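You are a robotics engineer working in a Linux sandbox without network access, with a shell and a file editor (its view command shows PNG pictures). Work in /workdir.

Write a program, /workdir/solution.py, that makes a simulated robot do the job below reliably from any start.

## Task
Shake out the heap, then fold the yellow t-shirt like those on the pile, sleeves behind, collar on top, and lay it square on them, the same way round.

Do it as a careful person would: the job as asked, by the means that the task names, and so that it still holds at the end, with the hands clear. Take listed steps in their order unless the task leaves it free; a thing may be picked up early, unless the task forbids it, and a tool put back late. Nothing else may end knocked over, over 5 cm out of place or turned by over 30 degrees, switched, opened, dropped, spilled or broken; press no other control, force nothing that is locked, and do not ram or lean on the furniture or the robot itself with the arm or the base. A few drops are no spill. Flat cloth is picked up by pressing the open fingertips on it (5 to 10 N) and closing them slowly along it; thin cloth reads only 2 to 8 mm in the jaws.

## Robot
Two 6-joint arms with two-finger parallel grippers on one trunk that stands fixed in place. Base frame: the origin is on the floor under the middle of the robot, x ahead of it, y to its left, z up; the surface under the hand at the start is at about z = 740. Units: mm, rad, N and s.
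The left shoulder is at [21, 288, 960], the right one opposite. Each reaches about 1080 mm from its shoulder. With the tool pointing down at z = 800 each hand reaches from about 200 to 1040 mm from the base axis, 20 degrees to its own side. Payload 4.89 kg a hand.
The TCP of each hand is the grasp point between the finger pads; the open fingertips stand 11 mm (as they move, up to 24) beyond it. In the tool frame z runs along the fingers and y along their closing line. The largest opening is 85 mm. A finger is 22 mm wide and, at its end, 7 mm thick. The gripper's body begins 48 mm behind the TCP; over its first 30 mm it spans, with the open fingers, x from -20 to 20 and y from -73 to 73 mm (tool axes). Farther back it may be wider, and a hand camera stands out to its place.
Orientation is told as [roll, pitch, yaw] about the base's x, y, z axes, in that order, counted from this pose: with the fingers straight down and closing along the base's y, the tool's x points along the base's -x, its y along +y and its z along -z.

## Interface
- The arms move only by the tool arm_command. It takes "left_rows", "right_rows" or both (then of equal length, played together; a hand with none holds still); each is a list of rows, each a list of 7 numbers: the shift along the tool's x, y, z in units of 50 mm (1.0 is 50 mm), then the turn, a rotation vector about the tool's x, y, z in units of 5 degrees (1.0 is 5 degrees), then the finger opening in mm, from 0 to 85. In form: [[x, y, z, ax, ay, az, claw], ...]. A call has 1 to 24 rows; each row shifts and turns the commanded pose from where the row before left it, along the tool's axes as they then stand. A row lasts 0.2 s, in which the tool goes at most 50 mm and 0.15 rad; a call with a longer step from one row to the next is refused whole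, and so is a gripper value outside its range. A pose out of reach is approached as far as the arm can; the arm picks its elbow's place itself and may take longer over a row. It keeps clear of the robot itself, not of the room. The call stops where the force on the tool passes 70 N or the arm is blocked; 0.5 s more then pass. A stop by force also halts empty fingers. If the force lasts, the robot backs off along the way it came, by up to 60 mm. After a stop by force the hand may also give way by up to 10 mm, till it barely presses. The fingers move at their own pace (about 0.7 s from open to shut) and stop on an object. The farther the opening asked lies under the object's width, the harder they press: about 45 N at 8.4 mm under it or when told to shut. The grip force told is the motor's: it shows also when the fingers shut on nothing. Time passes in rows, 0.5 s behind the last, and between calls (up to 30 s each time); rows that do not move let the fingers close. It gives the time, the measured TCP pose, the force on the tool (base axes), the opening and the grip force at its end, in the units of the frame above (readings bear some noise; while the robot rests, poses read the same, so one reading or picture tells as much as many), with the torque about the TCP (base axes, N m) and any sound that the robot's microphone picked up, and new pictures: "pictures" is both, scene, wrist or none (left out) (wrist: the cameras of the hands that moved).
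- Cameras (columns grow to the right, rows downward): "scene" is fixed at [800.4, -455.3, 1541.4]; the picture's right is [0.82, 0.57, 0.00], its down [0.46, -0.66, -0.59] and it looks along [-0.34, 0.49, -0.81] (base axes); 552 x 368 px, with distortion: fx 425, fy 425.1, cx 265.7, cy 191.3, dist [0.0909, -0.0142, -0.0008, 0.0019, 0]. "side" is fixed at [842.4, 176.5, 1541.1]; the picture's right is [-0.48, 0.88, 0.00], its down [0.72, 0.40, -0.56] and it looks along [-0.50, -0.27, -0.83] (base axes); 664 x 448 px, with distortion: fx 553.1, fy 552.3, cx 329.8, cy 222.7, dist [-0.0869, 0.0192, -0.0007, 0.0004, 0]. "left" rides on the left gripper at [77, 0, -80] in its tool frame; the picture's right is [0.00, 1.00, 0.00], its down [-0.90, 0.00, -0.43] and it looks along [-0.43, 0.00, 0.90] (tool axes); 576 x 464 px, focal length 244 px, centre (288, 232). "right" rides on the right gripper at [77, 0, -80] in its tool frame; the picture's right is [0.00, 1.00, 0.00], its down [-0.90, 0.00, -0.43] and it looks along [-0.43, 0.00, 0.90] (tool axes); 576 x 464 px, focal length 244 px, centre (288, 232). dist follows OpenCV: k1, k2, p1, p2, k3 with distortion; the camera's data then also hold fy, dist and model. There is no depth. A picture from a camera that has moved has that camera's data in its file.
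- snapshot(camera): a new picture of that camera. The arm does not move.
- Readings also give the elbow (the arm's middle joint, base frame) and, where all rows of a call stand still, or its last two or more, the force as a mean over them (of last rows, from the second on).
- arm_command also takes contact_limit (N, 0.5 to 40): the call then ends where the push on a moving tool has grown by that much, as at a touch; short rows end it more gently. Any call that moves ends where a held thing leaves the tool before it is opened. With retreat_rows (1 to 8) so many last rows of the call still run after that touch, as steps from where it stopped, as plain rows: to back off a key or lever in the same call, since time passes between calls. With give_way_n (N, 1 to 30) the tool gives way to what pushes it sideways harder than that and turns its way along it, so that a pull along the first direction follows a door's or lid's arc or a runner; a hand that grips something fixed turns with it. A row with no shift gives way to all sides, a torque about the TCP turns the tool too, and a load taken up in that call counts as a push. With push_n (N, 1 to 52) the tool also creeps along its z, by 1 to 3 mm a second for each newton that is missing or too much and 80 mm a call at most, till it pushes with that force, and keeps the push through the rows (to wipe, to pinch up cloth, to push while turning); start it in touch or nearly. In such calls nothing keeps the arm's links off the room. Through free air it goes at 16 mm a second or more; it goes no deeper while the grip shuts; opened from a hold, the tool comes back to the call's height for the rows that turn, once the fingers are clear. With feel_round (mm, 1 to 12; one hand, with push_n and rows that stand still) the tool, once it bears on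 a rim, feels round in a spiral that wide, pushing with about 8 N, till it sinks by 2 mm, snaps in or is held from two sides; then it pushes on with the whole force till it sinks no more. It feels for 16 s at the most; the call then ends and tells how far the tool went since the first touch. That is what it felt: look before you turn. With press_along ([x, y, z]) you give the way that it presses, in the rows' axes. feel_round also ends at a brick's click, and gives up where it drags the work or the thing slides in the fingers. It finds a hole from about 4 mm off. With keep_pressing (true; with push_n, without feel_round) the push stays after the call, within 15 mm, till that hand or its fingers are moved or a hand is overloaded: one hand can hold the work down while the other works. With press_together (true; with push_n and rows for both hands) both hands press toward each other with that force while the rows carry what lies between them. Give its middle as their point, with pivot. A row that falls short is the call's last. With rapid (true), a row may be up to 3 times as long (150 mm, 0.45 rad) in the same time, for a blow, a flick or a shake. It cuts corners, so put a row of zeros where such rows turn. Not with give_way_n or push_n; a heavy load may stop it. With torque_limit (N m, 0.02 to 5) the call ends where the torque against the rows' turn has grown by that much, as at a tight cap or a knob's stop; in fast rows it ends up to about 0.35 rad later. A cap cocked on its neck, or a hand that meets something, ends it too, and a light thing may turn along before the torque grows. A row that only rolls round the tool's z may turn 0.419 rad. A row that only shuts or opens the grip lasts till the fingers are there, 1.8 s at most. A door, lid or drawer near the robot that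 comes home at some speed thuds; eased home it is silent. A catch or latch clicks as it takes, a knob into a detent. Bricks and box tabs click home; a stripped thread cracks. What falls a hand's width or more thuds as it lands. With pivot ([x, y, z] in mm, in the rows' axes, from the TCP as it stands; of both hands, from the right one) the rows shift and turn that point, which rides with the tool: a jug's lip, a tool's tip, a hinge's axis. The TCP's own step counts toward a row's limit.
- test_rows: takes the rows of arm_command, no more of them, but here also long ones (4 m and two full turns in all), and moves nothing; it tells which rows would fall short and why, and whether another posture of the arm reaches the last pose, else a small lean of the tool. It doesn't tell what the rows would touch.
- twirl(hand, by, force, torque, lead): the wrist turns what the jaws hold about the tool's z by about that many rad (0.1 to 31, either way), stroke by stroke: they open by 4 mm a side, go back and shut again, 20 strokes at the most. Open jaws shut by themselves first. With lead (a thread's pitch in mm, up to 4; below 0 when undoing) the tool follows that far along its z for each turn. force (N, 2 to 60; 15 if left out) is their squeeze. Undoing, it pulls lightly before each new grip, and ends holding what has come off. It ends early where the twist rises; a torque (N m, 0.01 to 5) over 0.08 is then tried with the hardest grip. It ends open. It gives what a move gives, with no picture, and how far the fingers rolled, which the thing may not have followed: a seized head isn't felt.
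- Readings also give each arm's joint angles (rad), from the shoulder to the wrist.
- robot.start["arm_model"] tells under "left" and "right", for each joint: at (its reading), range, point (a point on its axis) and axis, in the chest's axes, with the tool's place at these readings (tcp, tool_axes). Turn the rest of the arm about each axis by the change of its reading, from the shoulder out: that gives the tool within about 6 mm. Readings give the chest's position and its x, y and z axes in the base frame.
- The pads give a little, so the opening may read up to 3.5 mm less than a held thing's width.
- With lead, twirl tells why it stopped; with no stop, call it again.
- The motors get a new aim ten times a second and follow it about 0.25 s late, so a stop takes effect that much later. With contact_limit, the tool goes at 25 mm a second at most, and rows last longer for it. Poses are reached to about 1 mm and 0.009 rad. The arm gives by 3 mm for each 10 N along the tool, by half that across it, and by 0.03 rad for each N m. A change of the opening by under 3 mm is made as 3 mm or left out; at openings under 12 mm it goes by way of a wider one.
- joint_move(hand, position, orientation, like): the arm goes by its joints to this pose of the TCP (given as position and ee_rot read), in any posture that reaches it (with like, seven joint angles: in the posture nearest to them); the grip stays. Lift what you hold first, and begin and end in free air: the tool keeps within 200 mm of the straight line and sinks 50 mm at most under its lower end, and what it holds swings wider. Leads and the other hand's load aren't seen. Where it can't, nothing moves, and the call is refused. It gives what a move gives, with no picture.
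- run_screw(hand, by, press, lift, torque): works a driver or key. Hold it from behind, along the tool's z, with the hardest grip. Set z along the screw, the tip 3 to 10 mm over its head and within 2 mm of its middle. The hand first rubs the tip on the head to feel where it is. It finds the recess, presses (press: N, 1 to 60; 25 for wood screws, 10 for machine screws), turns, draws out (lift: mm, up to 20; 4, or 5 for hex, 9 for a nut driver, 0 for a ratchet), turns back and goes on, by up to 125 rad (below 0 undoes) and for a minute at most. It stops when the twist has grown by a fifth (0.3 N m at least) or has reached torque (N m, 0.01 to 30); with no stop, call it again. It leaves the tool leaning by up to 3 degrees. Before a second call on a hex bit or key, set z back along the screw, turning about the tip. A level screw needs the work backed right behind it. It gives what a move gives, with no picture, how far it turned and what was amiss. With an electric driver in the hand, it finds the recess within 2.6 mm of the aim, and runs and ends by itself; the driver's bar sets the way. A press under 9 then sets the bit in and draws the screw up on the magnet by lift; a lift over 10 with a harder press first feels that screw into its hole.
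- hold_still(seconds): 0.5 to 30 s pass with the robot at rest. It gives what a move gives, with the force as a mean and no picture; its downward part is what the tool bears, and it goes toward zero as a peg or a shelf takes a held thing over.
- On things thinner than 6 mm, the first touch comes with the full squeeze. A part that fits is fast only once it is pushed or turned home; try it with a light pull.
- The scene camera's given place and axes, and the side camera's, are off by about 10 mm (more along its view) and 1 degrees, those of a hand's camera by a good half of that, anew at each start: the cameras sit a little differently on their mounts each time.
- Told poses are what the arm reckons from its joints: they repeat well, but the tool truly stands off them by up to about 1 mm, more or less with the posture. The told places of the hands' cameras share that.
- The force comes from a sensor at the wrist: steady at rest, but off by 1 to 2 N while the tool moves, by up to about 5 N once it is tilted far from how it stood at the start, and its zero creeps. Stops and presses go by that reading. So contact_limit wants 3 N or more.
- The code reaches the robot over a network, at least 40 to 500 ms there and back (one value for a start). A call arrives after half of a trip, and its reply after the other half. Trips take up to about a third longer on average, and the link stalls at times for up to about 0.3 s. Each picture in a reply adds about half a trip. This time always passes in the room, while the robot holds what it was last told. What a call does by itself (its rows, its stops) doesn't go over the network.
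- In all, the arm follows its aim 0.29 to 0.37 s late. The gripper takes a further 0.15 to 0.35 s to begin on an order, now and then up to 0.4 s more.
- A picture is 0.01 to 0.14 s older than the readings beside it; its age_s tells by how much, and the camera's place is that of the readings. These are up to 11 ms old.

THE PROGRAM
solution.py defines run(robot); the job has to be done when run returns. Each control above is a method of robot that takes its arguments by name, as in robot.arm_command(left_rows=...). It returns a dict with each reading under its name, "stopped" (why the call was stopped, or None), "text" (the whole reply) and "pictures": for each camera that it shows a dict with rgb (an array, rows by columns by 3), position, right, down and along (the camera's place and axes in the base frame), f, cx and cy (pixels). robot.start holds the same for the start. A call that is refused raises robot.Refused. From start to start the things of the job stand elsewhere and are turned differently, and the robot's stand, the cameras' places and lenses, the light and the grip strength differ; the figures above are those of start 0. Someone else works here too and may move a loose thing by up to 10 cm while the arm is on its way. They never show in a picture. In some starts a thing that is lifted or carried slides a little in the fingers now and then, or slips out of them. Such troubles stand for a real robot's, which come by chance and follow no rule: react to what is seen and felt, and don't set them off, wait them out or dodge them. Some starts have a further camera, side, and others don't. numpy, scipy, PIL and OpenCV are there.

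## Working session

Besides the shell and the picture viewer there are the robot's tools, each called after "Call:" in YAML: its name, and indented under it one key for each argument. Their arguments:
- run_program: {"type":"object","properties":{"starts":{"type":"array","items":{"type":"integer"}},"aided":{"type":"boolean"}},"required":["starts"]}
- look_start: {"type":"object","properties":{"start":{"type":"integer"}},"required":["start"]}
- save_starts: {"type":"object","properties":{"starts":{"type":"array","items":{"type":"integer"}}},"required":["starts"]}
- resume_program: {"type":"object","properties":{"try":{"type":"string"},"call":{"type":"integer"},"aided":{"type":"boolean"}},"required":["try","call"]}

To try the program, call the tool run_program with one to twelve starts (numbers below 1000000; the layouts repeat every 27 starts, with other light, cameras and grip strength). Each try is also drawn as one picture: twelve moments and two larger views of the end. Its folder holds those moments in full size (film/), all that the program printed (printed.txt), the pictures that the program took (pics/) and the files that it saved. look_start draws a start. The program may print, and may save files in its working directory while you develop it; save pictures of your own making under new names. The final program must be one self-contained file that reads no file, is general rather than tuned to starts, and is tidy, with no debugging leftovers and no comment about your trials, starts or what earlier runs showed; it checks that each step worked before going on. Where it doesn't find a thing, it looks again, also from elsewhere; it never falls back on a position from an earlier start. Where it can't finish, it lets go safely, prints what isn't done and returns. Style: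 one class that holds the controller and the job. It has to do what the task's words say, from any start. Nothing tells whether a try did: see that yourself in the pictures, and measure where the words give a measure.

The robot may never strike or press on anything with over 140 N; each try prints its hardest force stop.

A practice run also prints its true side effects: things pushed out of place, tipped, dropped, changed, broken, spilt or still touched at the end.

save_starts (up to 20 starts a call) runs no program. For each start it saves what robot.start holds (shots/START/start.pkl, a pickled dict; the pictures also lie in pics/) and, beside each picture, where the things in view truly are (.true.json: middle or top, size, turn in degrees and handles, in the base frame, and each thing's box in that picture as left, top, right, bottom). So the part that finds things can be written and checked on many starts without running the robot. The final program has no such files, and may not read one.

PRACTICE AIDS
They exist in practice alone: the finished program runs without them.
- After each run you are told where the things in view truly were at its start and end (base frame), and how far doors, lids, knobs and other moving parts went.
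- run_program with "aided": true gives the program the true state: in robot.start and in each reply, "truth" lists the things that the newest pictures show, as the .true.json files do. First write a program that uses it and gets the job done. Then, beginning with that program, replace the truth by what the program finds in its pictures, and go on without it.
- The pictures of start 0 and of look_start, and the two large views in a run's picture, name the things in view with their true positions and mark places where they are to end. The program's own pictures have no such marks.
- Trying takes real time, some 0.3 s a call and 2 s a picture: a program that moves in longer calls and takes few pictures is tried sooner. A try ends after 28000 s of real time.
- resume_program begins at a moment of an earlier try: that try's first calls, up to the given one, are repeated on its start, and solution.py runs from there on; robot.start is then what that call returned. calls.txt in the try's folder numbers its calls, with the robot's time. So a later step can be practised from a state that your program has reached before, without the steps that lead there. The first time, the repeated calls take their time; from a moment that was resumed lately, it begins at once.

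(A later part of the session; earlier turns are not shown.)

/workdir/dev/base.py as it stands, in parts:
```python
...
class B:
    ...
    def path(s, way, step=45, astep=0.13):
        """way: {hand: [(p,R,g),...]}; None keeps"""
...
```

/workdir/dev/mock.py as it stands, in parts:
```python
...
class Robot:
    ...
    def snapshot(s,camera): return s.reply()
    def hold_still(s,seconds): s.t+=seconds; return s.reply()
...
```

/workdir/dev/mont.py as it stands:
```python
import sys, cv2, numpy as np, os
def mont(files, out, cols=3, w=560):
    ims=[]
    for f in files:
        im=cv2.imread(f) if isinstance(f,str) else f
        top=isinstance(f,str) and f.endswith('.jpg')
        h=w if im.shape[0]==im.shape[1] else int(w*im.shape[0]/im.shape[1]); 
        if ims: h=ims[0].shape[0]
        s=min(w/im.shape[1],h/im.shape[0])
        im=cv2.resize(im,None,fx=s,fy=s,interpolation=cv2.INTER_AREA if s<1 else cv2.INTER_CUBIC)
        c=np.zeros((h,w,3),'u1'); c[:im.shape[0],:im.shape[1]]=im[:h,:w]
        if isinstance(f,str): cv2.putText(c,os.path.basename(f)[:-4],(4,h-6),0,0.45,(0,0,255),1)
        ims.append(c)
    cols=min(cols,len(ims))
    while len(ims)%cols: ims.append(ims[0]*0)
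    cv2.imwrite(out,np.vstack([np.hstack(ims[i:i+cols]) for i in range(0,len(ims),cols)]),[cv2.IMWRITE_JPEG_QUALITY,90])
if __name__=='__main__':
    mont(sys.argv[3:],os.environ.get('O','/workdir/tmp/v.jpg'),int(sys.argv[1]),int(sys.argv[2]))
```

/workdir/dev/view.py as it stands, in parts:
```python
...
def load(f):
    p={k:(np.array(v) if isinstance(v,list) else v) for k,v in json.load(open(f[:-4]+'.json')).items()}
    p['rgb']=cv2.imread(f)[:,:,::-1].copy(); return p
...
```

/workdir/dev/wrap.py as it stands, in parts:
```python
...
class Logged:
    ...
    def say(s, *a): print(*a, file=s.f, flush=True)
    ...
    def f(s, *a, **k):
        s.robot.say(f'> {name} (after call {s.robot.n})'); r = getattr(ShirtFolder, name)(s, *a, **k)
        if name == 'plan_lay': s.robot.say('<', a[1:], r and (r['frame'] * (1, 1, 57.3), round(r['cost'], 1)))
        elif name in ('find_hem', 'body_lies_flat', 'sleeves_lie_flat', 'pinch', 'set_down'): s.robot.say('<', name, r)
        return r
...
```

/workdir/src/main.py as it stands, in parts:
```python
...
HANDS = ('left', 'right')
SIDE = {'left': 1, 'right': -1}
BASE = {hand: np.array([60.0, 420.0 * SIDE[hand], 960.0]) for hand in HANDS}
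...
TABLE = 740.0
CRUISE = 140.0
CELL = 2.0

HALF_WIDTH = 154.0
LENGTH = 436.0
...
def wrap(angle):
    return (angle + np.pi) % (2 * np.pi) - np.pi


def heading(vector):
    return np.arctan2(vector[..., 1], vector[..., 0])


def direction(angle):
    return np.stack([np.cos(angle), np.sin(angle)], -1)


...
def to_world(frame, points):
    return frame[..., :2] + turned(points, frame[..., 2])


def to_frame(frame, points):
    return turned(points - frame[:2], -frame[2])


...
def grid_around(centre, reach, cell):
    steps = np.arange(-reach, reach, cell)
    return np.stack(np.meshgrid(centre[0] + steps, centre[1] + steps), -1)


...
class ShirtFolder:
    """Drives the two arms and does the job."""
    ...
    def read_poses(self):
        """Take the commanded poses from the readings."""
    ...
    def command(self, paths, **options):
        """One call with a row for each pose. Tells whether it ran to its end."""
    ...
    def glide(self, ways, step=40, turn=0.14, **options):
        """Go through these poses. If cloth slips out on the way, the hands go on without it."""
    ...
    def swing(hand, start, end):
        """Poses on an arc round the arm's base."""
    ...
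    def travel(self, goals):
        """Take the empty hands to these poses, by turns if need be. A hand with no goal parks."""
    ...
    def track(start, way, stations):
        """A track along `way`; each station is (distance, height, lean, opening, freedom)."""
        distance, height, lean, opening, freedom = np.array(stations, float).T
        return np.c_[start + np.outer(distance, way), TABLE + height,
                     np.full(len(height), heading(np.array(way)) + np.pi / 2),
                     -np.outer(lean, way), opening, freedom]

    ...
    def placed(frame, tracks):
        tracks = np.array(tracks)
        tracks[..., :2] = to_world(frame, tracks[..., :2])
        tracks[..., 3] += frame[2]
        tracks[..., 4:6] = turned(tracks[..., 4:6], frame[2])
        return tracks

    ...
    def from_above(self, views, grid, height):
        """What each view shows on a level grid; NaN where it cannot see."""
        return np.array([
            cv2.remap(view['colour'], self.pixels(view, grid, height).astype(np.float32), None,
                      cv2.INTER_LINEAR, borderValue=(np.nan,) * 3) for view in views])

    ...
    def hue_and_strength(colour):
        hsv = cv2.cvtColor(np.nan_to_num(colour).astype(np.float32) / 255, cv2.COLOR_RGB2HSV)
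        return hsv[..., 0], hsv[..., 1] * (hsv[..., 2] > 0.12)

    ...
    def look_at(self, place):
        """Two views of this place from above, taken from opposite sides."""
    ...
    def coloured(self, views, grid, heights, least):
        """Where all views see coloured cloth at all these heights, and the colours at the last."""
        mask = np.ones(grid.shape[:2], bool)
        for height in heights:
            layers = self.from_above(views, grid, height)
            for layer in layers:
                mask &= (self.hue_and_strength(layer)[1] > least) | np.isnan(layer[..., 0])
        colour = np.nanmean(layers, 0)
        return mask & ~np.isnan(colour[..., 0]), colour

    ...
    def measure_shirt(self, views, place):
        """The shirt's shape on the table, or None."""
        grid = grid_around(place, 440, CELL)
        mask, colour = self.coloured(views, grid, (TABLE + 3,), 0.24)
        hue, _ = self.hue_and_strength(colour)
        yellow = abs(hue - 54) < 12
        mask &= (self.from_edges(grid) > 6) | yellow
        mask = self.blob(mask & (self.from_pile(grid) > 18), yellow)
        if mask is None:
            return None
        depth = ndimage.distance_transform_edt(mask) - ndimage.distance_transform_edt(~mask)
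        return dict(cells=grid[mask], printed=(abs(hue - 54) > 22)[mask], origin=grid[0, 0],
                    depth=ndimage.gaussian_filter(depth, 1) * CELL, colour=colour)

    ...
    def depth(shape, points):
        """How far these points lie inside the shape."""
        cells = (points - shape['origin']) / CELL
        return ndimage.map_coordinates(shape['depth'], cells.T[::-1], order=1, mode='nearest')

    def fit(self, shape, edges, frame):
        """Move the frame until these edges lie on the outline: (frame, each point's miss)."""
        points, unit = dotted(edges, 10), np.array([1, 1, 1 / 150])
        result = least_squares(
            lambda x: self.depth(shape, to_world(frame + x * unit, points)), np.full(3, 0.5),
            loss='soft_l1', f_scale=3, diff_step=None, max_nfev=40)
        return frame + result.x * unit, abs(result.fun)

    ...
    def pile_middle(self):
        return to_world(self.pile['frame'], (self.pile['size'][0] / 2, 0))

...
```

View /workdir/tmp/v.jpg

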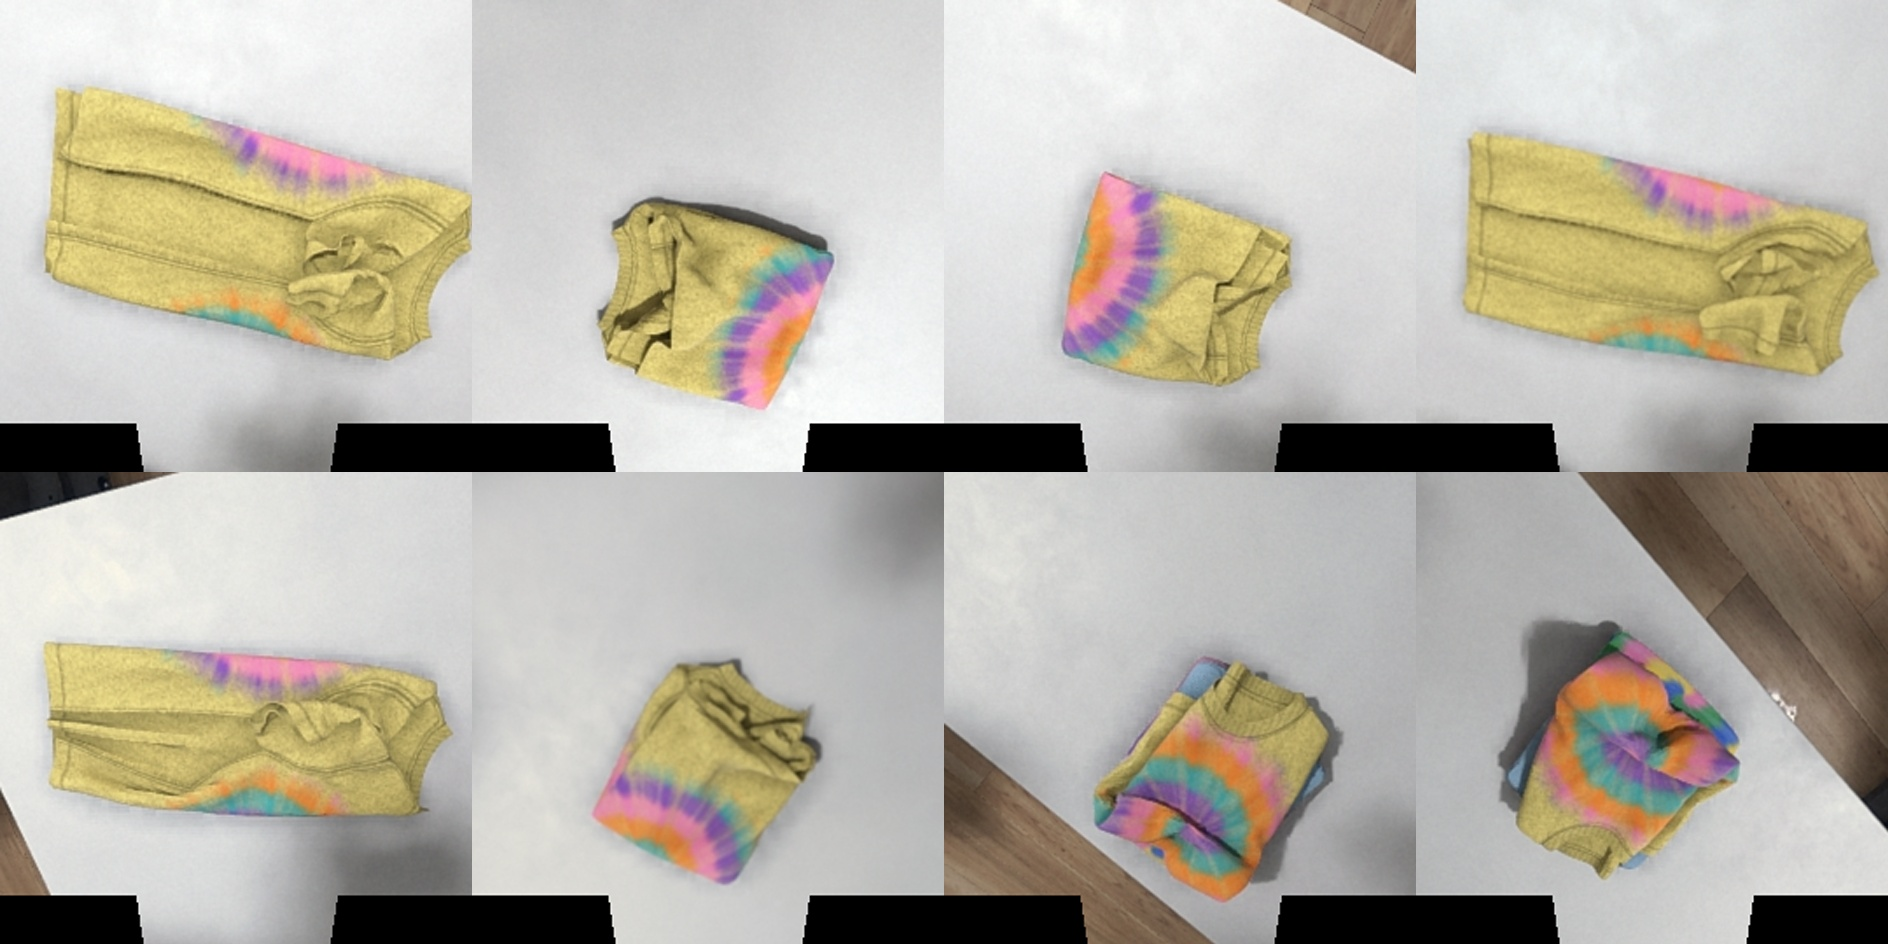

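```bash
cd /workdir
cat > dev/exp.py <<'E'

# ---- experiments from a resumed moment
def ticket():
    import fcntl
    with open('/workdir/tmp/ticket', 'a+') as f:
        fcntl.flock(f, fcntl.LOCK_EX); f.seek(0); n = len(f.read()); f.write('x'); return n
class Exp(Dev):
    m = 0
    def restore(s, path, opening=85):
        d = pickle.load(open('/workdir/runs/' + path, 'rb')); s.mounts, s.edges, s.walls, s.pile = d['mounts'], d['edges'], d['walls'], d['pile']
        s.shirt_place = d['place']; views = [dict(v, colour=v['colour'].astype('f4')) for v in d['views']]
        s.state = s.robot.hold_still(seconds=0.5)
        for h in HANDS:
            s.read_poses(); out = heading(s.pose[h][:2] - BASE[h][:2]); s.pose[h][3] = out + wrap(s.pose[h][3] - out); s.pose[h][6] = opening
        return s.measure_shirt(views, d['place'])
    def snap(s, cam='scene', at=None, r=190):
        p = s.robot.snapshot(camera=cam)['pictures'][cam]; s.m += 1
        at = np.array(at if at is not None else s.pose['right'][:3] - (0, 0, 60)); v = at - p['position']; z = v @ p['along']
        c = np.array([v @ p['right'] / z * p['f'] + p['cx'], v @ p['down'] / z * p['f'] + p['cy']]); k = 200 / (r * p['f'] / z)
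        cv2.imwrite(f's{s.m:02d}.jpg', cv2.warpAffine(p['rgb'][..., ::-1], np.array([[k, 0, 200 - k * c[0]], [0, k, 200 - k * c[1]]]), (400, 400), flags=cv2.INTER_CUBIC))
    def eye(s, hand, at, yaw, dist=380, up=70):
        lean = 0.85; d = direction(yaw)
        s.glide({hand: s.swing(hand, s.pose[hand], np.r_[at[:2] - dist * d, at[2] + up, yaw, lean * d, 85])[1::2]}, 90, 0.35, rapid=True)
E
cat > dev/x1.py <<'E'
def run(robot):
    warnings.simplefilter('ignore'); r = Logged(robot); n = ticket(); s = Exp(r); r.say('variant', n)
    try:
        shape = s.restore('010_start350/v09.pkl'); half = 90
        f0 = np.array([468.7, -159.2, np.radians(4.1)]); cells = to_frame(f0, shape['cells'])
        fold = np.r_[to_world(f0, (np.percentile(cells[:, 0], 1), 0)), f0[2]]
        fold = s.fit(shape, [[(120, half), (0, half), (0, -half), (120, -half)]], fold)[0]
        goal, top, size = s.pile['frame'], 42, 223
        th, w = [(0.8, 44), (0.0, 50)][n % 2]
        z = (w / 2 + 7) * np.sin(th) - 13 * (w / 85) ** 2 * np.cos(th) + 0.5
        deep = 30 if th else 8
        first = s.placed(fold, [s.track((0, 0), (1, 0), [(-10, CRUISE, -th, w, 0), (-10, z, -th, w, 0), (deep, z, -th, w, 0)] if th else [(deep, CRUISE, 0, w, 0), (deep, 14, 0, w, 0)])])[0]
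        first[:, 3] = fold[2] + np.pi / 2
        s.travel({'right': first[0]})
        s.glide({'right': first[1:2]}); 
        if th:
            s.glide({'right': first[2:3]}, 8); s.snap(at=first[2, :3])
            s.glide({'right': [np.r_[first[2, :2], TABLE + 13, first[2, 3:6], 0]]}); 
        else:
            rows = np.tile(s.pose['right'], (4, 1)); rows[-1, 6] = 0; s.command({'right': rows}, push_n=7); s.read_poses()
        s.snap(at=first[-1, :3]); s.snap('right', at=first[-1, :3], r=100)
        held = 25 if th else 18
        st = [(-size - 30, top + size + 20, 0, 0, 1), (-size - 30, top + size - held - 25, 0, 0, 1), (-size / 2 - 30, top + size * 0.45, 0.3, 0, 1), (-held - 45, top + 45, 0.7, 0, 1), (-held + 5, top + 26, 0.8, 0, 1),
              (-held + 5, top + 28, 0.8, 40, 1), (-held + 55, top + 30, 0.8, 40, 1), (-held + 60, top + 140, 0.5, 40, 1)]
        on = s.placed(goal, [s.track((0, 0), (-1, 0), st)])[0]; on[:, 3] = goal[2] - np.pi / 2
        p = first[-1].copy(); p[6] = 0
        a = np.r_[to_world(fold, (70, 0)), TABLE + 110, p[3], 0.35 * direction(fold[2]) * bool(th), 0]; b = np.r_[to_world(fold, (130, 0)), TABLE + 270, p[3], 0, 0, 0]
        s.glide({'right': [a[:7], b[:7]]}, 30); s.snap()
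        s.glide({'right': [on[0, :7]]}, 40); s.eye('left', np.r_[s.pile_middle(), 860], goal[2] - np.pi / 2, 330, 30); s.snap(); at = np.r_[s.pile_middle(), 860]; s.snap('left', at, 220)
        for k in ([1], [2], [3], [4], [5], [6, 7]):
            s.glide({'right': on[k, :7]}, 25); s.snap('left', at, 220)
        s.look_at(s.pile_middle())
    except Exception: r.say(traceback.format_exc()); print(traceback.format_exc()[-600:])
    r.say('END real', round(time.time() - r.t0))
E
cat src/main.py dev/wrap.py dev/exp.py dev/x1.py > solution.py; : > tmp/ticket
```

```text
(no output)
```

Call:
resume_program:
  try: "010_start350"
  call: 122
  aided: true

```text
start 350: the program ran to its end; ended at 238 s after 8 calls; force stops 0; side effects: tee is still touched; picture: runs/011_start350/film.png
truly, at the start (base frame, mm): yellow tie-dyed t-shirt middle [811.0, -11.0, 774.0], its own corners (two of the hem, then the upper outer ends) [[887.0, -36.0, 742.0], [817.0, -18.0, 741.0], [805.0, 98.0, 741.0], [830.0, -103.0, 741.0]], the middle of its top edge [740.0, 45.0, 748.0], 20% lying open; folded blue t-shirt middle [587.0, -581.0, 771.0], turned -76.0 degrees; folded pink t-shirt middle [594.0, -573.0, 750.0], turned -77.0 degrees
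truly, at the end (base frame, mm): yellow tie-dyed t-shirt middle [813.0, -137.0, 754.0], its own corners (two of the hem, then the upper outer ends) [[898.0, -181.0, 761.0], [902.0, -70.0, 755.0], [817.0, -135.0, 747.0], [821.0, -158.0, 758.0]], the middle of its top edge [924.0, -134.0, 742.0], 28% lying open
Traceback (most recent call last):
  File "solution.py", line 1187, in run
    s.glide({'right': [a[:7], b[:7]]}, 30); s.snap()
    ~~~~~~~^^^^^^^^^^^^^^^^^^^^^^^^^^^^^^^
  File "solution.py", line 249, in glide
    raise RuntimeError('the way is not clear')
RuntimeError: the way is not clear
```

Call:
resume_program:
  try: "010_start350"
  call: 122
  aided: true

```text
start 350: the program ran to its end; ended at 238 s after 6 calls; force stops 0; side effects: tee is still touched; picture: runs/012_start350/film.png
truly, at the start (base frame, mm): yellow tie-dyed t-shirt middle [811.0, -11.0, 774.0], its own corners (two of the hem, then the upper outer ends) [[887.0, -36.0, 742.0], [817.0, -18.0, 741.0], [805.0, 98.0, 741.0], [830.0, -103.0, 741.0]], the middle of its top edge [740.0, 45.0, 748.0], 20% lying open; folded blue t-shirt middle [587.0, -581.0, 771.0], turned -76.0 degrees; folded pink t-shirt middle [594.0, -573.0, 750.0], turned -77.0 degrees
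truly, at the end (base frame, mm): yellow tie-dyed t-shirt middle [762.0, -136.0, 753.0], its own corners (two of the hem, then the upper outer ends) [[843.0, -169.0, 760.0], [848.0, -71.0, 756.0], [762.0, -134.0, 743.0], [765.0, -158.0, 749.0]], the middle of its top edge [873.0, -129.0, 742.0], 27% lying open; left rail board middle [737.0, -55.0, 487.0], turned -90.0 degrees; bangle stand foot middle [735.0, -105.0, 345.0], turned -90.0 degrees
Traceback (most recent call last):
  File "solution.py", line 1187, in run
    s.glide({'right': [a[:7], b[:7]]}, 30); s.snap()
    ~~~~~~~^^^^^^^^^^^^^^^^^^^^^^^^^^^^^^^
  File "solution.py", line 249, in glide
    raise RuntimeError('the way is not clear')
RuntimeError: the way is not clear
```

```bash
cd /workdir; ls -d runs/01[1-9]*; for d in runs/01[12]*; do cat $d/log.txt | cut -c1-200; done
```

```text
runs/011_start350
runs/012_start350
variant 0
   fit 4 [ 746.2 -131.8    1.7] 5.8 14.0
#2 t=232 real=5 n=12 l [430, 560, 1085] g=85.3 F=1 r [719, -132, 897] g=44.7 F=1 rapid 
#3 t=233 real=7 n=4 r [719, -132, 777] g=45.2 F=3 
#4 t=236 real=30 n=6 r [759, -131, 776] g=44.5 F=2 
#6 t=238 real=24 n=1 r [759, -131, 769] g=7.5 F=1 
Traceback (most recent call last):
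  File "solution.py", line 1187, in run
    s.glide({'right': [a[:7], b[:7]]}, 30); s.snap()
    ~~~~~~~^^^^^^^^^^^^^^^^^^^^^^^^^^^^^^^
  File "solution.py", line 249, in glide
    raise RuntimeError('the way is not clear')
RuntimeError: the way is not clear

END real 75
variant 1
   fit 4 [ 746.2 -131.8    1.7] 5.8 14.0
#2 t=232 real=4 n=12 l [430, 560, 1085] g=85.3 F=1 r [754, -130, 903] g=49.9 F=1 rapid 
#3 t=233 real=6 n=4 r [755, -131, 778] g=49.9 F=1 
#4 t=237 real=38 n=4 r [755, -130, 773] g=5.2 F=7 push_n 
Traceback (most recent call last):
  File "solution.py", line 1187, in run
    s.glide({'right': [a[:7], b[:7]]}, 30); s.snap()
    ~~~~~~~^^^^^^^^^^^^^^^^^^^^^^^^^^^^^^^
  File "solution.py", line 249, in glide
    raise RuntimeError('the way is not clear')
RuntimeError: the way is not clear

END real 55
```

```bash
cd /workdir; cat > dev/off.py <<'E'
import sys, pickle, warnings, glob, importlib.util
import numpy as np, cv2
warnings.simplefilter('ignore'); np.set_printoptions(precision=1, suppress=True, linewidth=200)
sys.path.insert(0,'/workdir/src'); sys.path.insert(0,'/workdir/dev')
import main as M
from main import *
class R0:
    Refused=ValueError
    start={h+k:v for h in HANDS for k,v in (('_ee_rot',[0,0,0]),('_position',[430,560*SIDE[h],1084]),('_finger_gap',85))}
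def load(path):
    d=pickle.load(open('/workdir/runs/'+path if not path.startswith(('/','runs')) else path,'rb')); s=ShirtFolder(R0()); s.mounts,s.edges,s.walls,s.pile=d['mounts'],d['edges'],d['walls'],d['pile']
    return s,[dict(v,colour=v['colour'].astype('f4')) for v in d['views']],d
def bgr(c): return np.nan_to_num(c).clip(0,255).astype('u1')[::-1,:,::-1].copy()
E
python3 - <<'E'
import sys; sys.path.insert(0,'dev')
from off import *
rows=[]
for p in ('010_start350/v09.pkl','010_start335/v15.pkl','010_start330/v03.pkl'):
    s,views,d=load(p); g=grid_around(d['place'],220,1.2); L=s.from_above(views,g,743)
    ims=[bgr(L[0]),bgr(L[1])]
    for l in L:
        h,st=s.hue_and_strength(l); ims.append(cv2.applyColorMap((st*400).clip(0,255).astype('u1')[::-1],cv2.COLORMAP_JET))
    sh=s.measure_shirt(views,d['place']); m=(s.depth(sh,g.reshape(-1,2))>0).reshape(g.shape[:2]); ims.append(bgr(np.dstack([m*255]*3)))
    rows.append(np.hstack(ims))
cv2.imwrite('tmp/v.jpg',np.vstack(rows))
E
```

```text
(no output)
```

View /workdir/tmp/v.jpg

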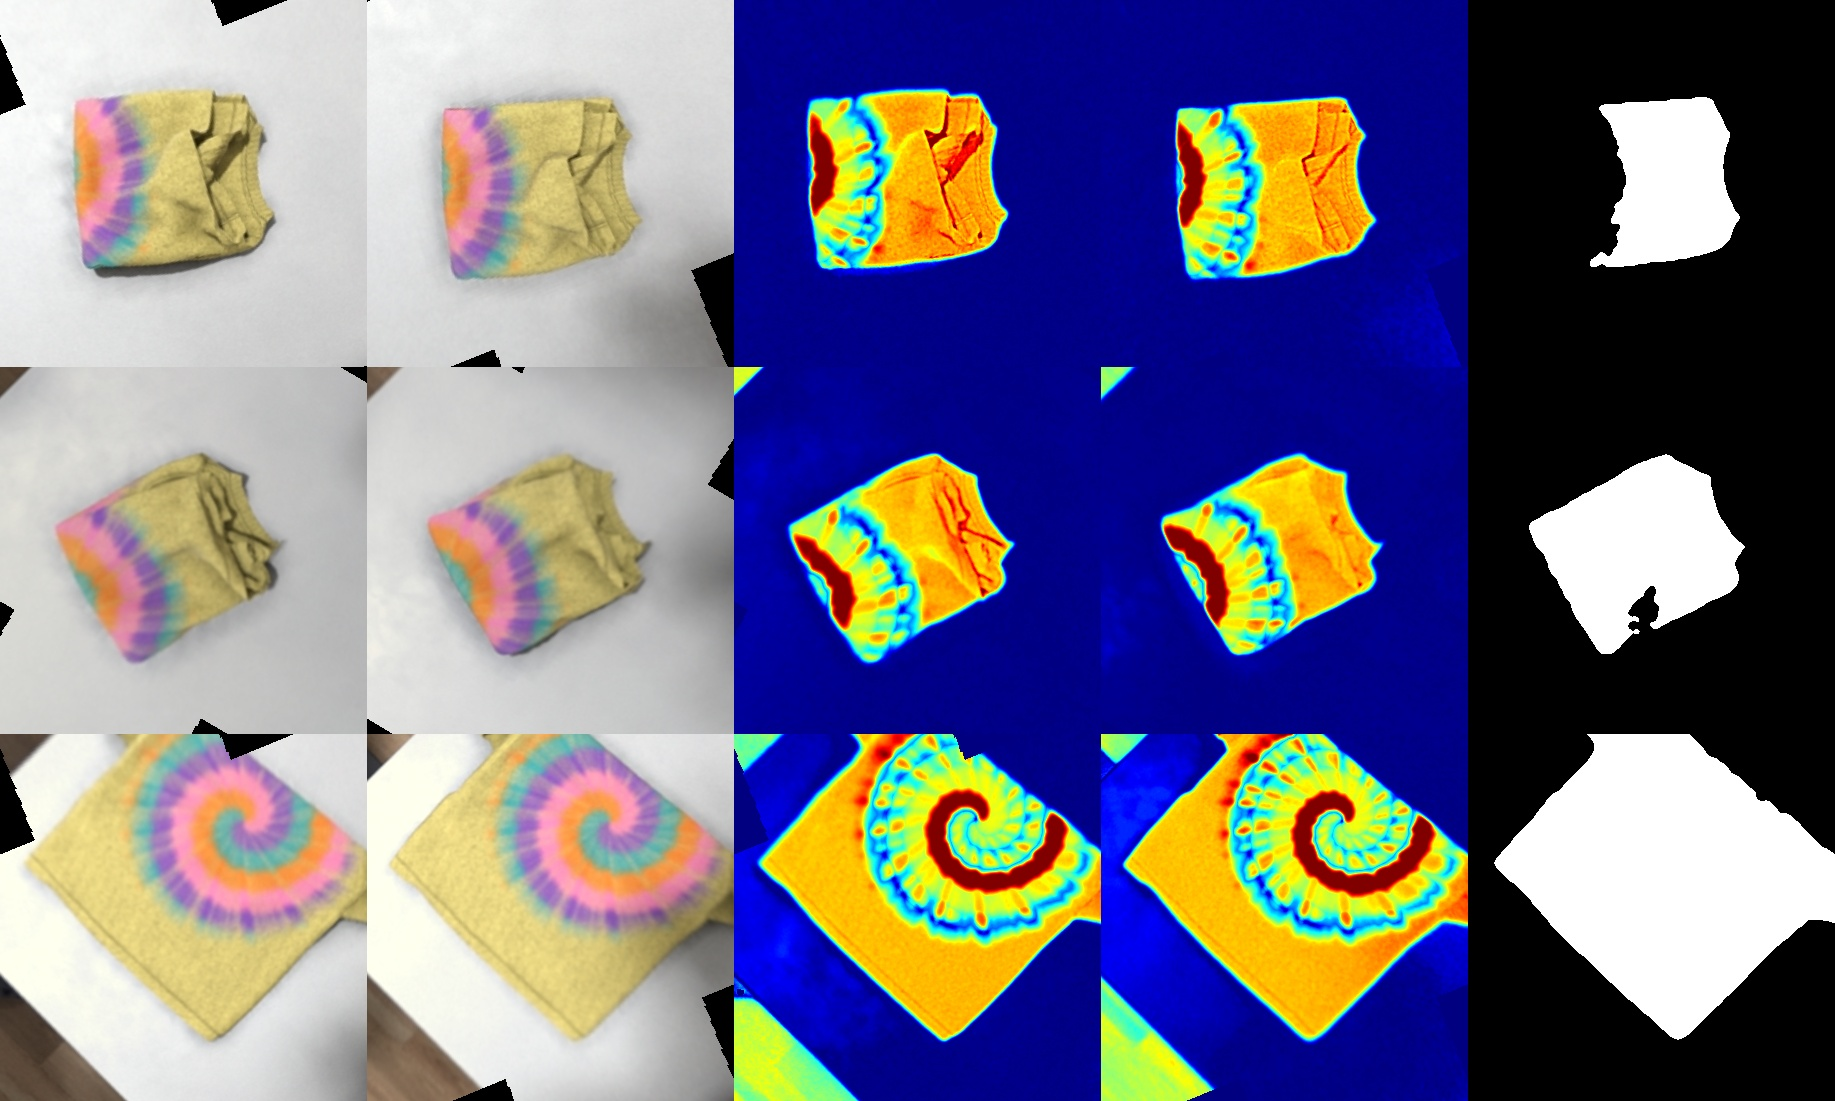

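```bash
cd /workdir; python3 - <<'E'
s=open('src/main.py').read()
s=s.replace("""                mask &= (self.hue_and_strength(layer)[1] > least) | np.isnan(layer[..., 0])
""","""                strong = (self.hue_and_strength(layer)[1] > least).astype(np.uint8)
                strong = cv2.morphologyEx(strong, cv2.MORPH_CLOSE, PALE_BAND)
                mask &= (strong > 0) | np.isnan(layer[..., 0])
""").replace("CELL = 2.0\n","CELL = 2.0\nPALE_BAND = cv2.getStructuringElement(cv2.MORPH_ELLIPSE, (13, 13))\n").replace("(TABLE + 3,), 0.24)","(TABLE + 3,), 0.21)")
open('src/main.py','w').write(s)
s=open('dev/x1.py').read()
s=s.replace("(70, 0)), TABLE + 110","(45, 0)), TABLE + 110").replace("(130, 0)), TABLE + 270","(70, 0)), TABLE + 270")
open('dev/x1.py','w').write(s)
E
sed -n '/def find_pile/,/def measure_shirt/p' src/main.py | head -42; cat dev/mock.py | head -60
cat src/main.py dev/wrap.py dev/exp.py dev/x1.py > solution.py; : > tmp/ticket
```

```text
    def find_pile(self, place):
        for _ in range(3):
            pile = self.measure_pile(self.look_at(place), place)
            if pile is None:
                return False
            middle = to_world(pile['frame'], (pile['size'][0] / 2, 0))
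            if length(middle - place) < 110:
                self.pile = pile
                return True
            place = middle
        return False

    def measure_pile(self, views, place):
        """The pile's height, size and frame; its collar is at the plain end."""
        grid = grid_around(place, 300, CELL)
        on_table = self.from_edges(grid) > 0

        def footprint(top):
            mask, colour = self.coloured(views, grid, (TABLE + 6, top), 0.13)
            hue, strength = self.hue_and_strength(colour)
            return self.blob(mask & on_table, abs(hue - 210) < 30), colour, hue

        mask = footprint(TABLE + 30)[0]
        if mask is None:
            return None

        def mismatch(height):
            layers = self.from_above(views, grid[mask][None, ::5], height)
            tints = layers / layers.sum(-1, keepdims=True)
            return np.nanmean(abs(tints[0] - tints[1]))

        top = min(np.arange(TABLE + 10, TABLE + 130, 2), key=mismatch)
        mask, colour, hue = footprint(top - 6)
        if mask is None:
            return None
        middle, sides, angle = cv2.minAreaRect(grid[mask].astype(np.float32))
        angle = np.radians(angle) + (np.pi / 2 if sides[1] > sides[0] else 0)
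        plain = grid[mask & (abs(hue - 210) < 25)].mean(0) - middle
        angle += np.pi * (plain @ direction(angle) < 0)
        cells = turned(grid[mask], -angle)
        low, high = np.percentile(cells, 0.3, axis=0) - 4, np.percentile(cells, 99.7, axis=0) + 4
        frame = np.r_[turned((low[0], (low[1] + high[1]) / 2), angle), angle]
import sys,glob,pickle,time,warnings,traceback; sys.path[:0]=['/workdir/dev','/workdir/src']
warnings.simplefilter('ignore')
from main import *
np.set_printoptions(precision=1,suppress=True,linewidth=200)
class Robot:
    class Refused(Exception): pass
    def __init__(s,n):
        s.start=pickle.load(open(f'/workdir/shots/{n}/start.pkl','rb')); s.t=0; s.n=0
        s.p={h:np.array(s.start[h+'_position']) for h in HANDS}; s.R={h:Rotation.from_euler('xyz',s.start[h+'_ee_rot']).as_matrix()@POINTING_DOWN for h in HANDS}; s.g={h:85 for h in HANDS}
    def reply(s,stopped=None):
        r=dict(stopped=stopped,text='',time_s=s.t,pictures=s.start['pictures'])
        for h in HANDS:
            r[h+'_position']=s.p[h].tolist(); r[h+'_ee_rot']=Rotation.from_matrix(s.R[h]@POINTING_DOWN).as_euler('xyz').tolist(); r[h+'_finger_gap']=max(s.g[h],3); r[h+'_wrist_force']=[0,0,0]
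        return r
    def arm_command(s,**k):
        s.n+=1; m=3 if k.get('rapid') else 1; hs=[h for h in HANDS if h+'_rows' in k]; n=len(k[hs[0]+'_rows']); assert 1<=n<=24 and all(len(k[h+'_rows'])==n for h in hs)
        for i in range(n):
            for h in hs:
                r=np.array(k[h+'_rows'][i]); v=np.radians(r[3:6]*5)
                if length(r[:3])>m or length(v)>0.15*m or not 0<=r[6]<=85: raise s.Refused(f'row {r}')
                s.p[h]=s.p[h]+s.R[h]@r[:3]*50; s.R[h]=s.R[h]@Rotation.from_rotvec(v).as_matrix(); s.g[h]=r[6]
            s.t+=.2
            if 'contact_limit' in k and length(s.p['left']-s.p['right'])>400: return s.reply('changed by as much as was asked')
        s.t+=.7; return s.reply()
    def snapshot(s,camera): return s.reply()
    def hold_still(s,seconds): s.t+=seconds; return s.reply()
def sym(P): P=np.array(P,float); return np.r_[P,P[::-1]*(1,-1)]
FLAT=sym([(0,154),(250,158),(245,185),(315,228),(385,145),(425,52),(436,48)])
class M(ShirtFolder):
    def setup(s,L,up): s.L=L; s.up=up; t=L['tips']; s.f=np.r_[t.mean(0),heading(t[0]-t[1])]; s.poly=np.array([(120,0),(60,60),(-60,60),(-120,0),(-60,-60),(60,-60)],float); s.pr=False; s.log=[]; s.low=99; s.folds=0
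    def survey(s,views): s.edges=s.L['edges']; s.walls=s.L['walls']; s.shirt_place=s.L['heap']; P=s.L['pile']; return to_world(P['frame'],(110,0))
    def measure_pile(s,v,p): return dict(s.L['pile'],top=778,size=np.array([222.,185.]))
    def picture(s,h): return None
    def command(s,paths,**k):
        s.low=min(s.low,s.margin(paths)); return super().command(paths,**k)
    def measure_shirt(s,v,place):
        grid=grid_around(place,440,CELL); m=np.zeros(grid.shape[:2],'u1'); cv2.fillPoly(m,[((to_world(s.f,s.poly)-grid[0,0])/CELL).round().astype('i4')],1); m=m>0
        d=ndimage.distance_transform_edt(m)-ndimage.distance_transform_edt(~m)
        return dict(cells=grid[m],printed=(length(to_frame(s.f,grid[m])-(235,0))<150)&s.pr,origin=grid[0,0],depth=ndimage.gaussian_filter(d,1)*CELL)
    def plan_lay(s,*a):
        t=time.process_time(); r=super().plan_lay(*a); s.log.append(f"plan{len(a[0])}{'H' if a[2] else 'c'} {time.process_time()-t:.0f}s "+(f"{r['cost']:.1f} ({r['frame'][0]:.0f},{r['frame'][1]:.0f},{np.degrees(r['frame'][2]):.0f})" if r else 'NONE')); return r
    def shake_and_lay(s,lay,stretch):
        r=super().shake_and_lay(lay,stretch)
        if len(lay['plan'])==1: s.f=lay['frame']; s.poly=np.array([(0,0),(100,60),(250,50),(330,0),(250,-50),(100,-60)],float)
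        elif stretch: s.f=np.r_[to_world(lay['frame'],(270,0)),lay['frame'][2]+np.pi]; s.poly=sym([(0,154),(220,158),(250,200),(285,215)]); s.pr=s.up
        else: s.f=lay['frame']; s.poly=FLAT; s.pr=False
        return r
    def fold(s,frame,tracks):
        r=super().fold(frame,tracks); s.folds+=1
        if s.folds==1: s.poly=np.c_[s.poly[:,0],np.minimum(s.poly[:,1],92)]
        if s.folds==2: s.poly=np.c_[s.poly[:,0],np.maximum(s.poly[:,1],-92)]
        if s.folds==3: s.poly=np.c_[np.maximum(s.poly[:,0],214),s.poly[:,1]]
        return r
if __name__=='__main__':
    LS=pickle.load(open('/workdir/dev/layouts.pkl','rb'))
    for n in [int(a) for a in sys.argv[1:]] or LS:
        for up in (True,False):
            r=Robot(n); s=M(r); s.setup(LS[n],up); t=time.time()
            try: s.run()
            except Exception: traceback.print_exc()
```

Call:
resume_program:
  try: "010_start350"
  call: 122
  aided: true

```text
start 350: the program ran to its end; ended at 258 s after 24 calls; force stops 0; side effects: none; picture: runs/013_start350/film.png
truly, at the start (base frame, mm): yellow tie-dyed t-shirt middle [811.0, -11.0, 774.0], its own corners (two of the hem, then the upper outer ends) [[887.0, -36.0, 742.0], [817.0, -18.0, 741.0], [805.0, 98.0, 741.0], [830.0, -103.0, 741.0]], the middle of its top edge [740.0, 45.0, 748.0], 20% lying open; folded blue t-shirt middle [587.0, -581.0, 771.0], turned -76.0 degrees; folded pink t-shirt middle [594.0, -573.0, 750.0], turned -77.0 degrees
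truly, at the end (base frame, mm): yellow tie-dyed t-shirt middle [600.0, -581.0, 799.0], its own corners (two of the hem, then the upper outer ends) [[655.0, -541.0, 783.0], [676.0, -647.0, 792.0], [614.0, -577.0, 805.0], [685.0, -469.0, 753.0]], the middle of its top edge [696.0, -548.0, 782.0], 30% lying open; folded blue t-shirt middle [586.0, -581.0, 771.0], turned -76.0 degrees; folded pink t-shirt middle [594.0, -573.0, 750.0], turned -77.0 degrees
Traceback (most recent call last):
  File "solution.py", line 1193, in run
    s.glide({'right': on[k, :7]}, 25); s.snap('left', at, 220)
    ~~~~~~~^^^^^^^^^^^^^^^^^^^^^^^^^^
  File "solution.py", line 250, in glide
    raise RuntimeError('the way is not clear')
RuntimeError: the way is not clear
```

```bash
cd /workdir; d=$(ls -d runs/0*|tail -1); cat $d/log.txt | cut -c1-200; python3 dev/mont.py 5 380 $d/s*.jpg $d/v*.jpg
```

```text
variant 0
   fit 4 [ 661.1 -143.2    3.6] 4.7 10.4
#2 t=232 real=4 n=12 l [430, 560, 1085] g=85.3 F=1 r [634, -144, 897] g=44.7 F=1 rapid 
#3 t=233 real=2 n=4 r [634, -144, 776] g=44.7 F=1 
#4 t=235 real=10 n=6 r [674, -142, 776] g=44.7 F=1 
#6 t=237 real=15 n=1 r [674, -141, 769] g=3.6 F=1 
#9 t=240 real=31 n=10 r [730, -139, 1033] g=3.6 F=1 
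#11 t=245 real=83 n=22 r [719, -548, 1048] g=3.6 F=1 
#12 t=249 real=52 n=13 l [504, -242, 907] g=85.3 F=2 rapid 
#15 t=250 real=23 n=3 r [720, -547, 978] g=3.6 F=1 
#17 t=253 real=22 n=6 r [604, -574, 905] g=3.6 F=1 
#19 t=254 real=13 n=4 r [526, -594, 845] g=3.6 F=2 
#21 t=256 real=11 n=3 r [477, -605, 824] g=3.6 F=2 
#23 t=258 real=11 n=1 r [476, -606, 826] g=40.8 F=2 
Traceback (most recent call last):
  File "solution.py", line 1193, in run
    s.glide({'right': on[k, :7]}, 25); s.snap('left', at, 220)
    ~~~~~~~^^^^^^^^^^^^^^^^^^^^^^^^^^
  File "solution.py", line 250, in glide
    raise RuntimeError('the way is not clear')
RuntimeError: the way is not clear

END real 301[ WARN:0@0.033] global loadsave.cpp:275 findDecoder imread_('runs/013_start350/v*.jpg'): can't open/read file: check file path/integrity
Traceback (most recent call last):
  File "/workdir/dev/mont.py", line 18, in <module>
    mont(sys.argv[3:],os.environ.get('O','/workdir/tmp/v.jpg'),int(sys.argv[1]),int(sys.argv[2]))
    ~~~~^^^^^^^^^^^^^^^^^^^^^^^^^^^^^^^^^^^^^^^^^^^^^^^^^^^^^^^^^^^^^^^^^^^^^^^^^^^^^^^^^^^^^^^^^
  File "/workdir/dev/mont.py", line 7, in mont
    h=w if im.shape[0]==im.shape[1] else int(w*im.shape[0]/im.shape[1]);
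           ^^^^^^^^
AttributeError: 'NoneType' object has no attribute 'shape'
```

View /workdir/tmp/v.jpg

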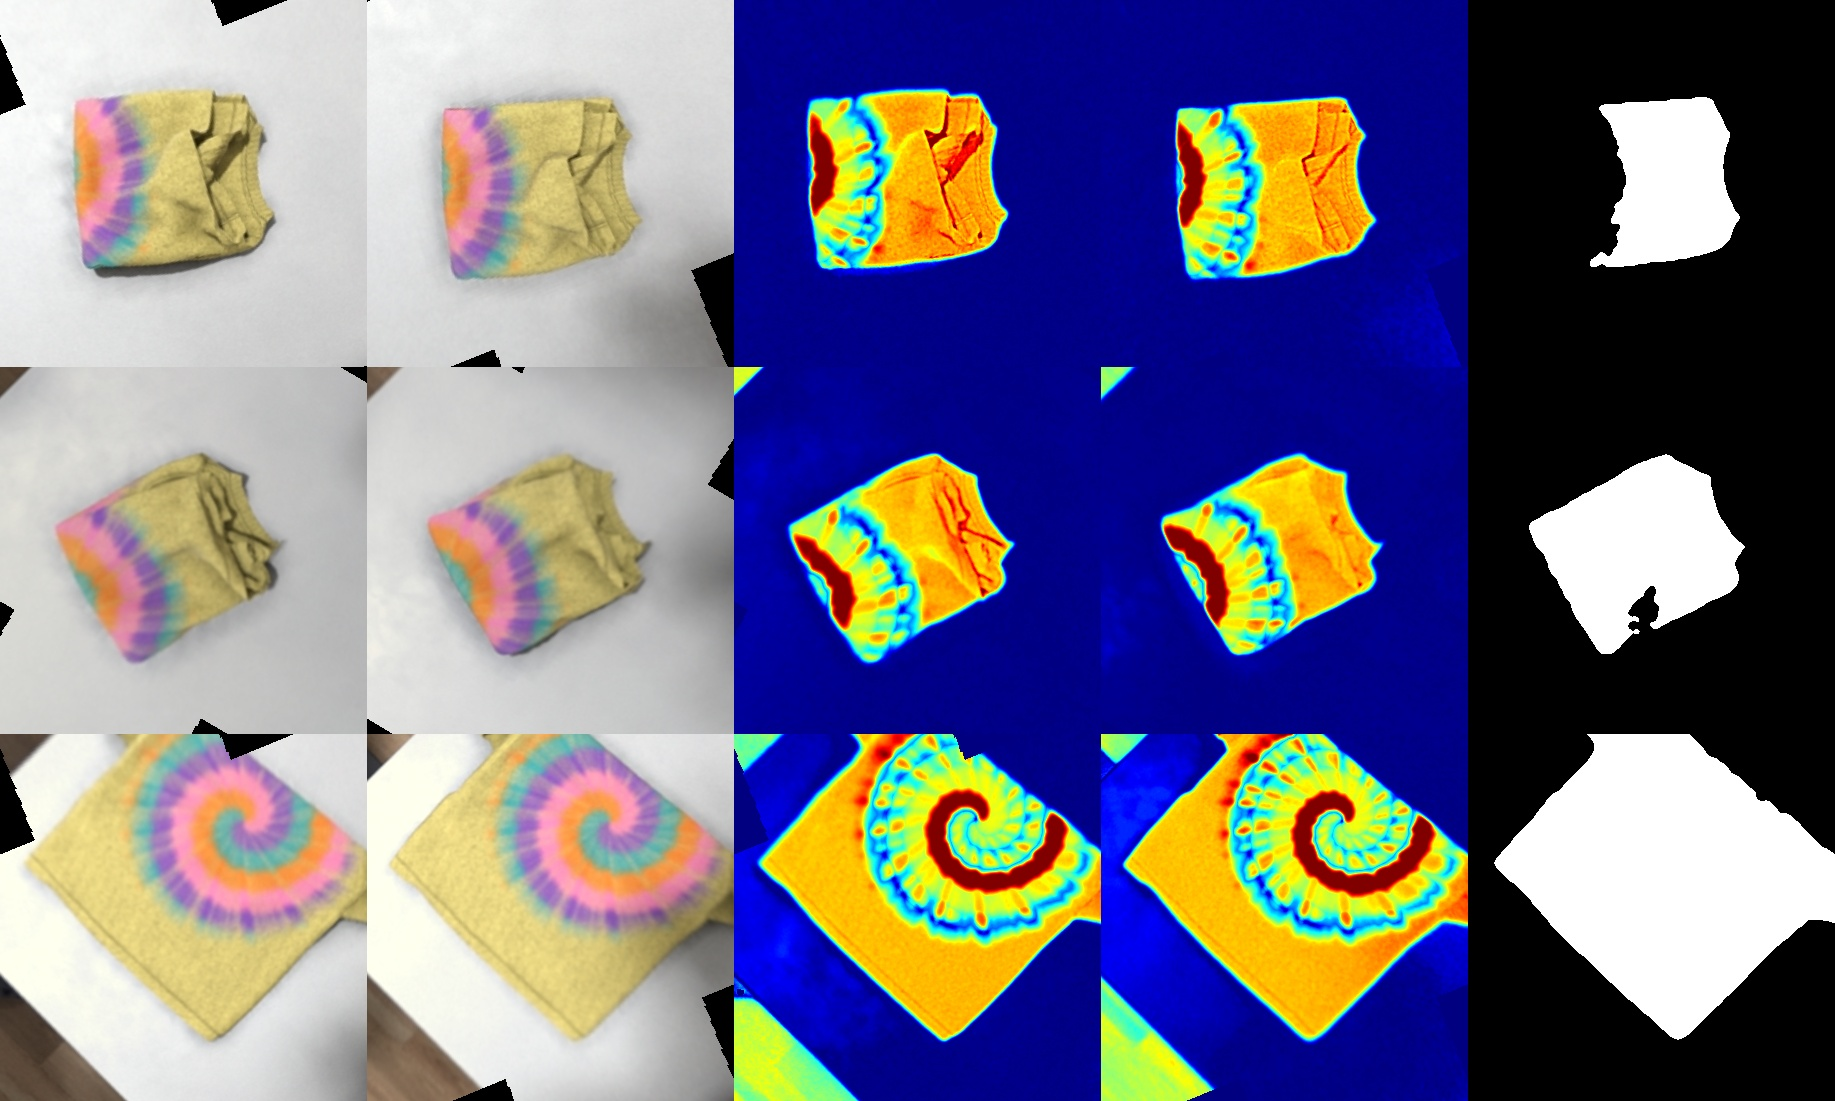

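```bash
cd /workdir; cat > dev/last.sh <<'E'
#!/bin/bash
# montage of the n-th last run
cd /workdir; d=$(ls -d runs/0*|tail -${1:-1}|head -1); echo $d; rm -f tmp/v.jpg
python3 dev/mont.py ${2:-6} ${3:-310} $(ls $d/s[0-9]*.jpg $d/v[0-9]*.jpg 2>/dev/null)
E
chmod +x dev/last.sh; dev/last.sh
```

```text
runs/013_start350
```

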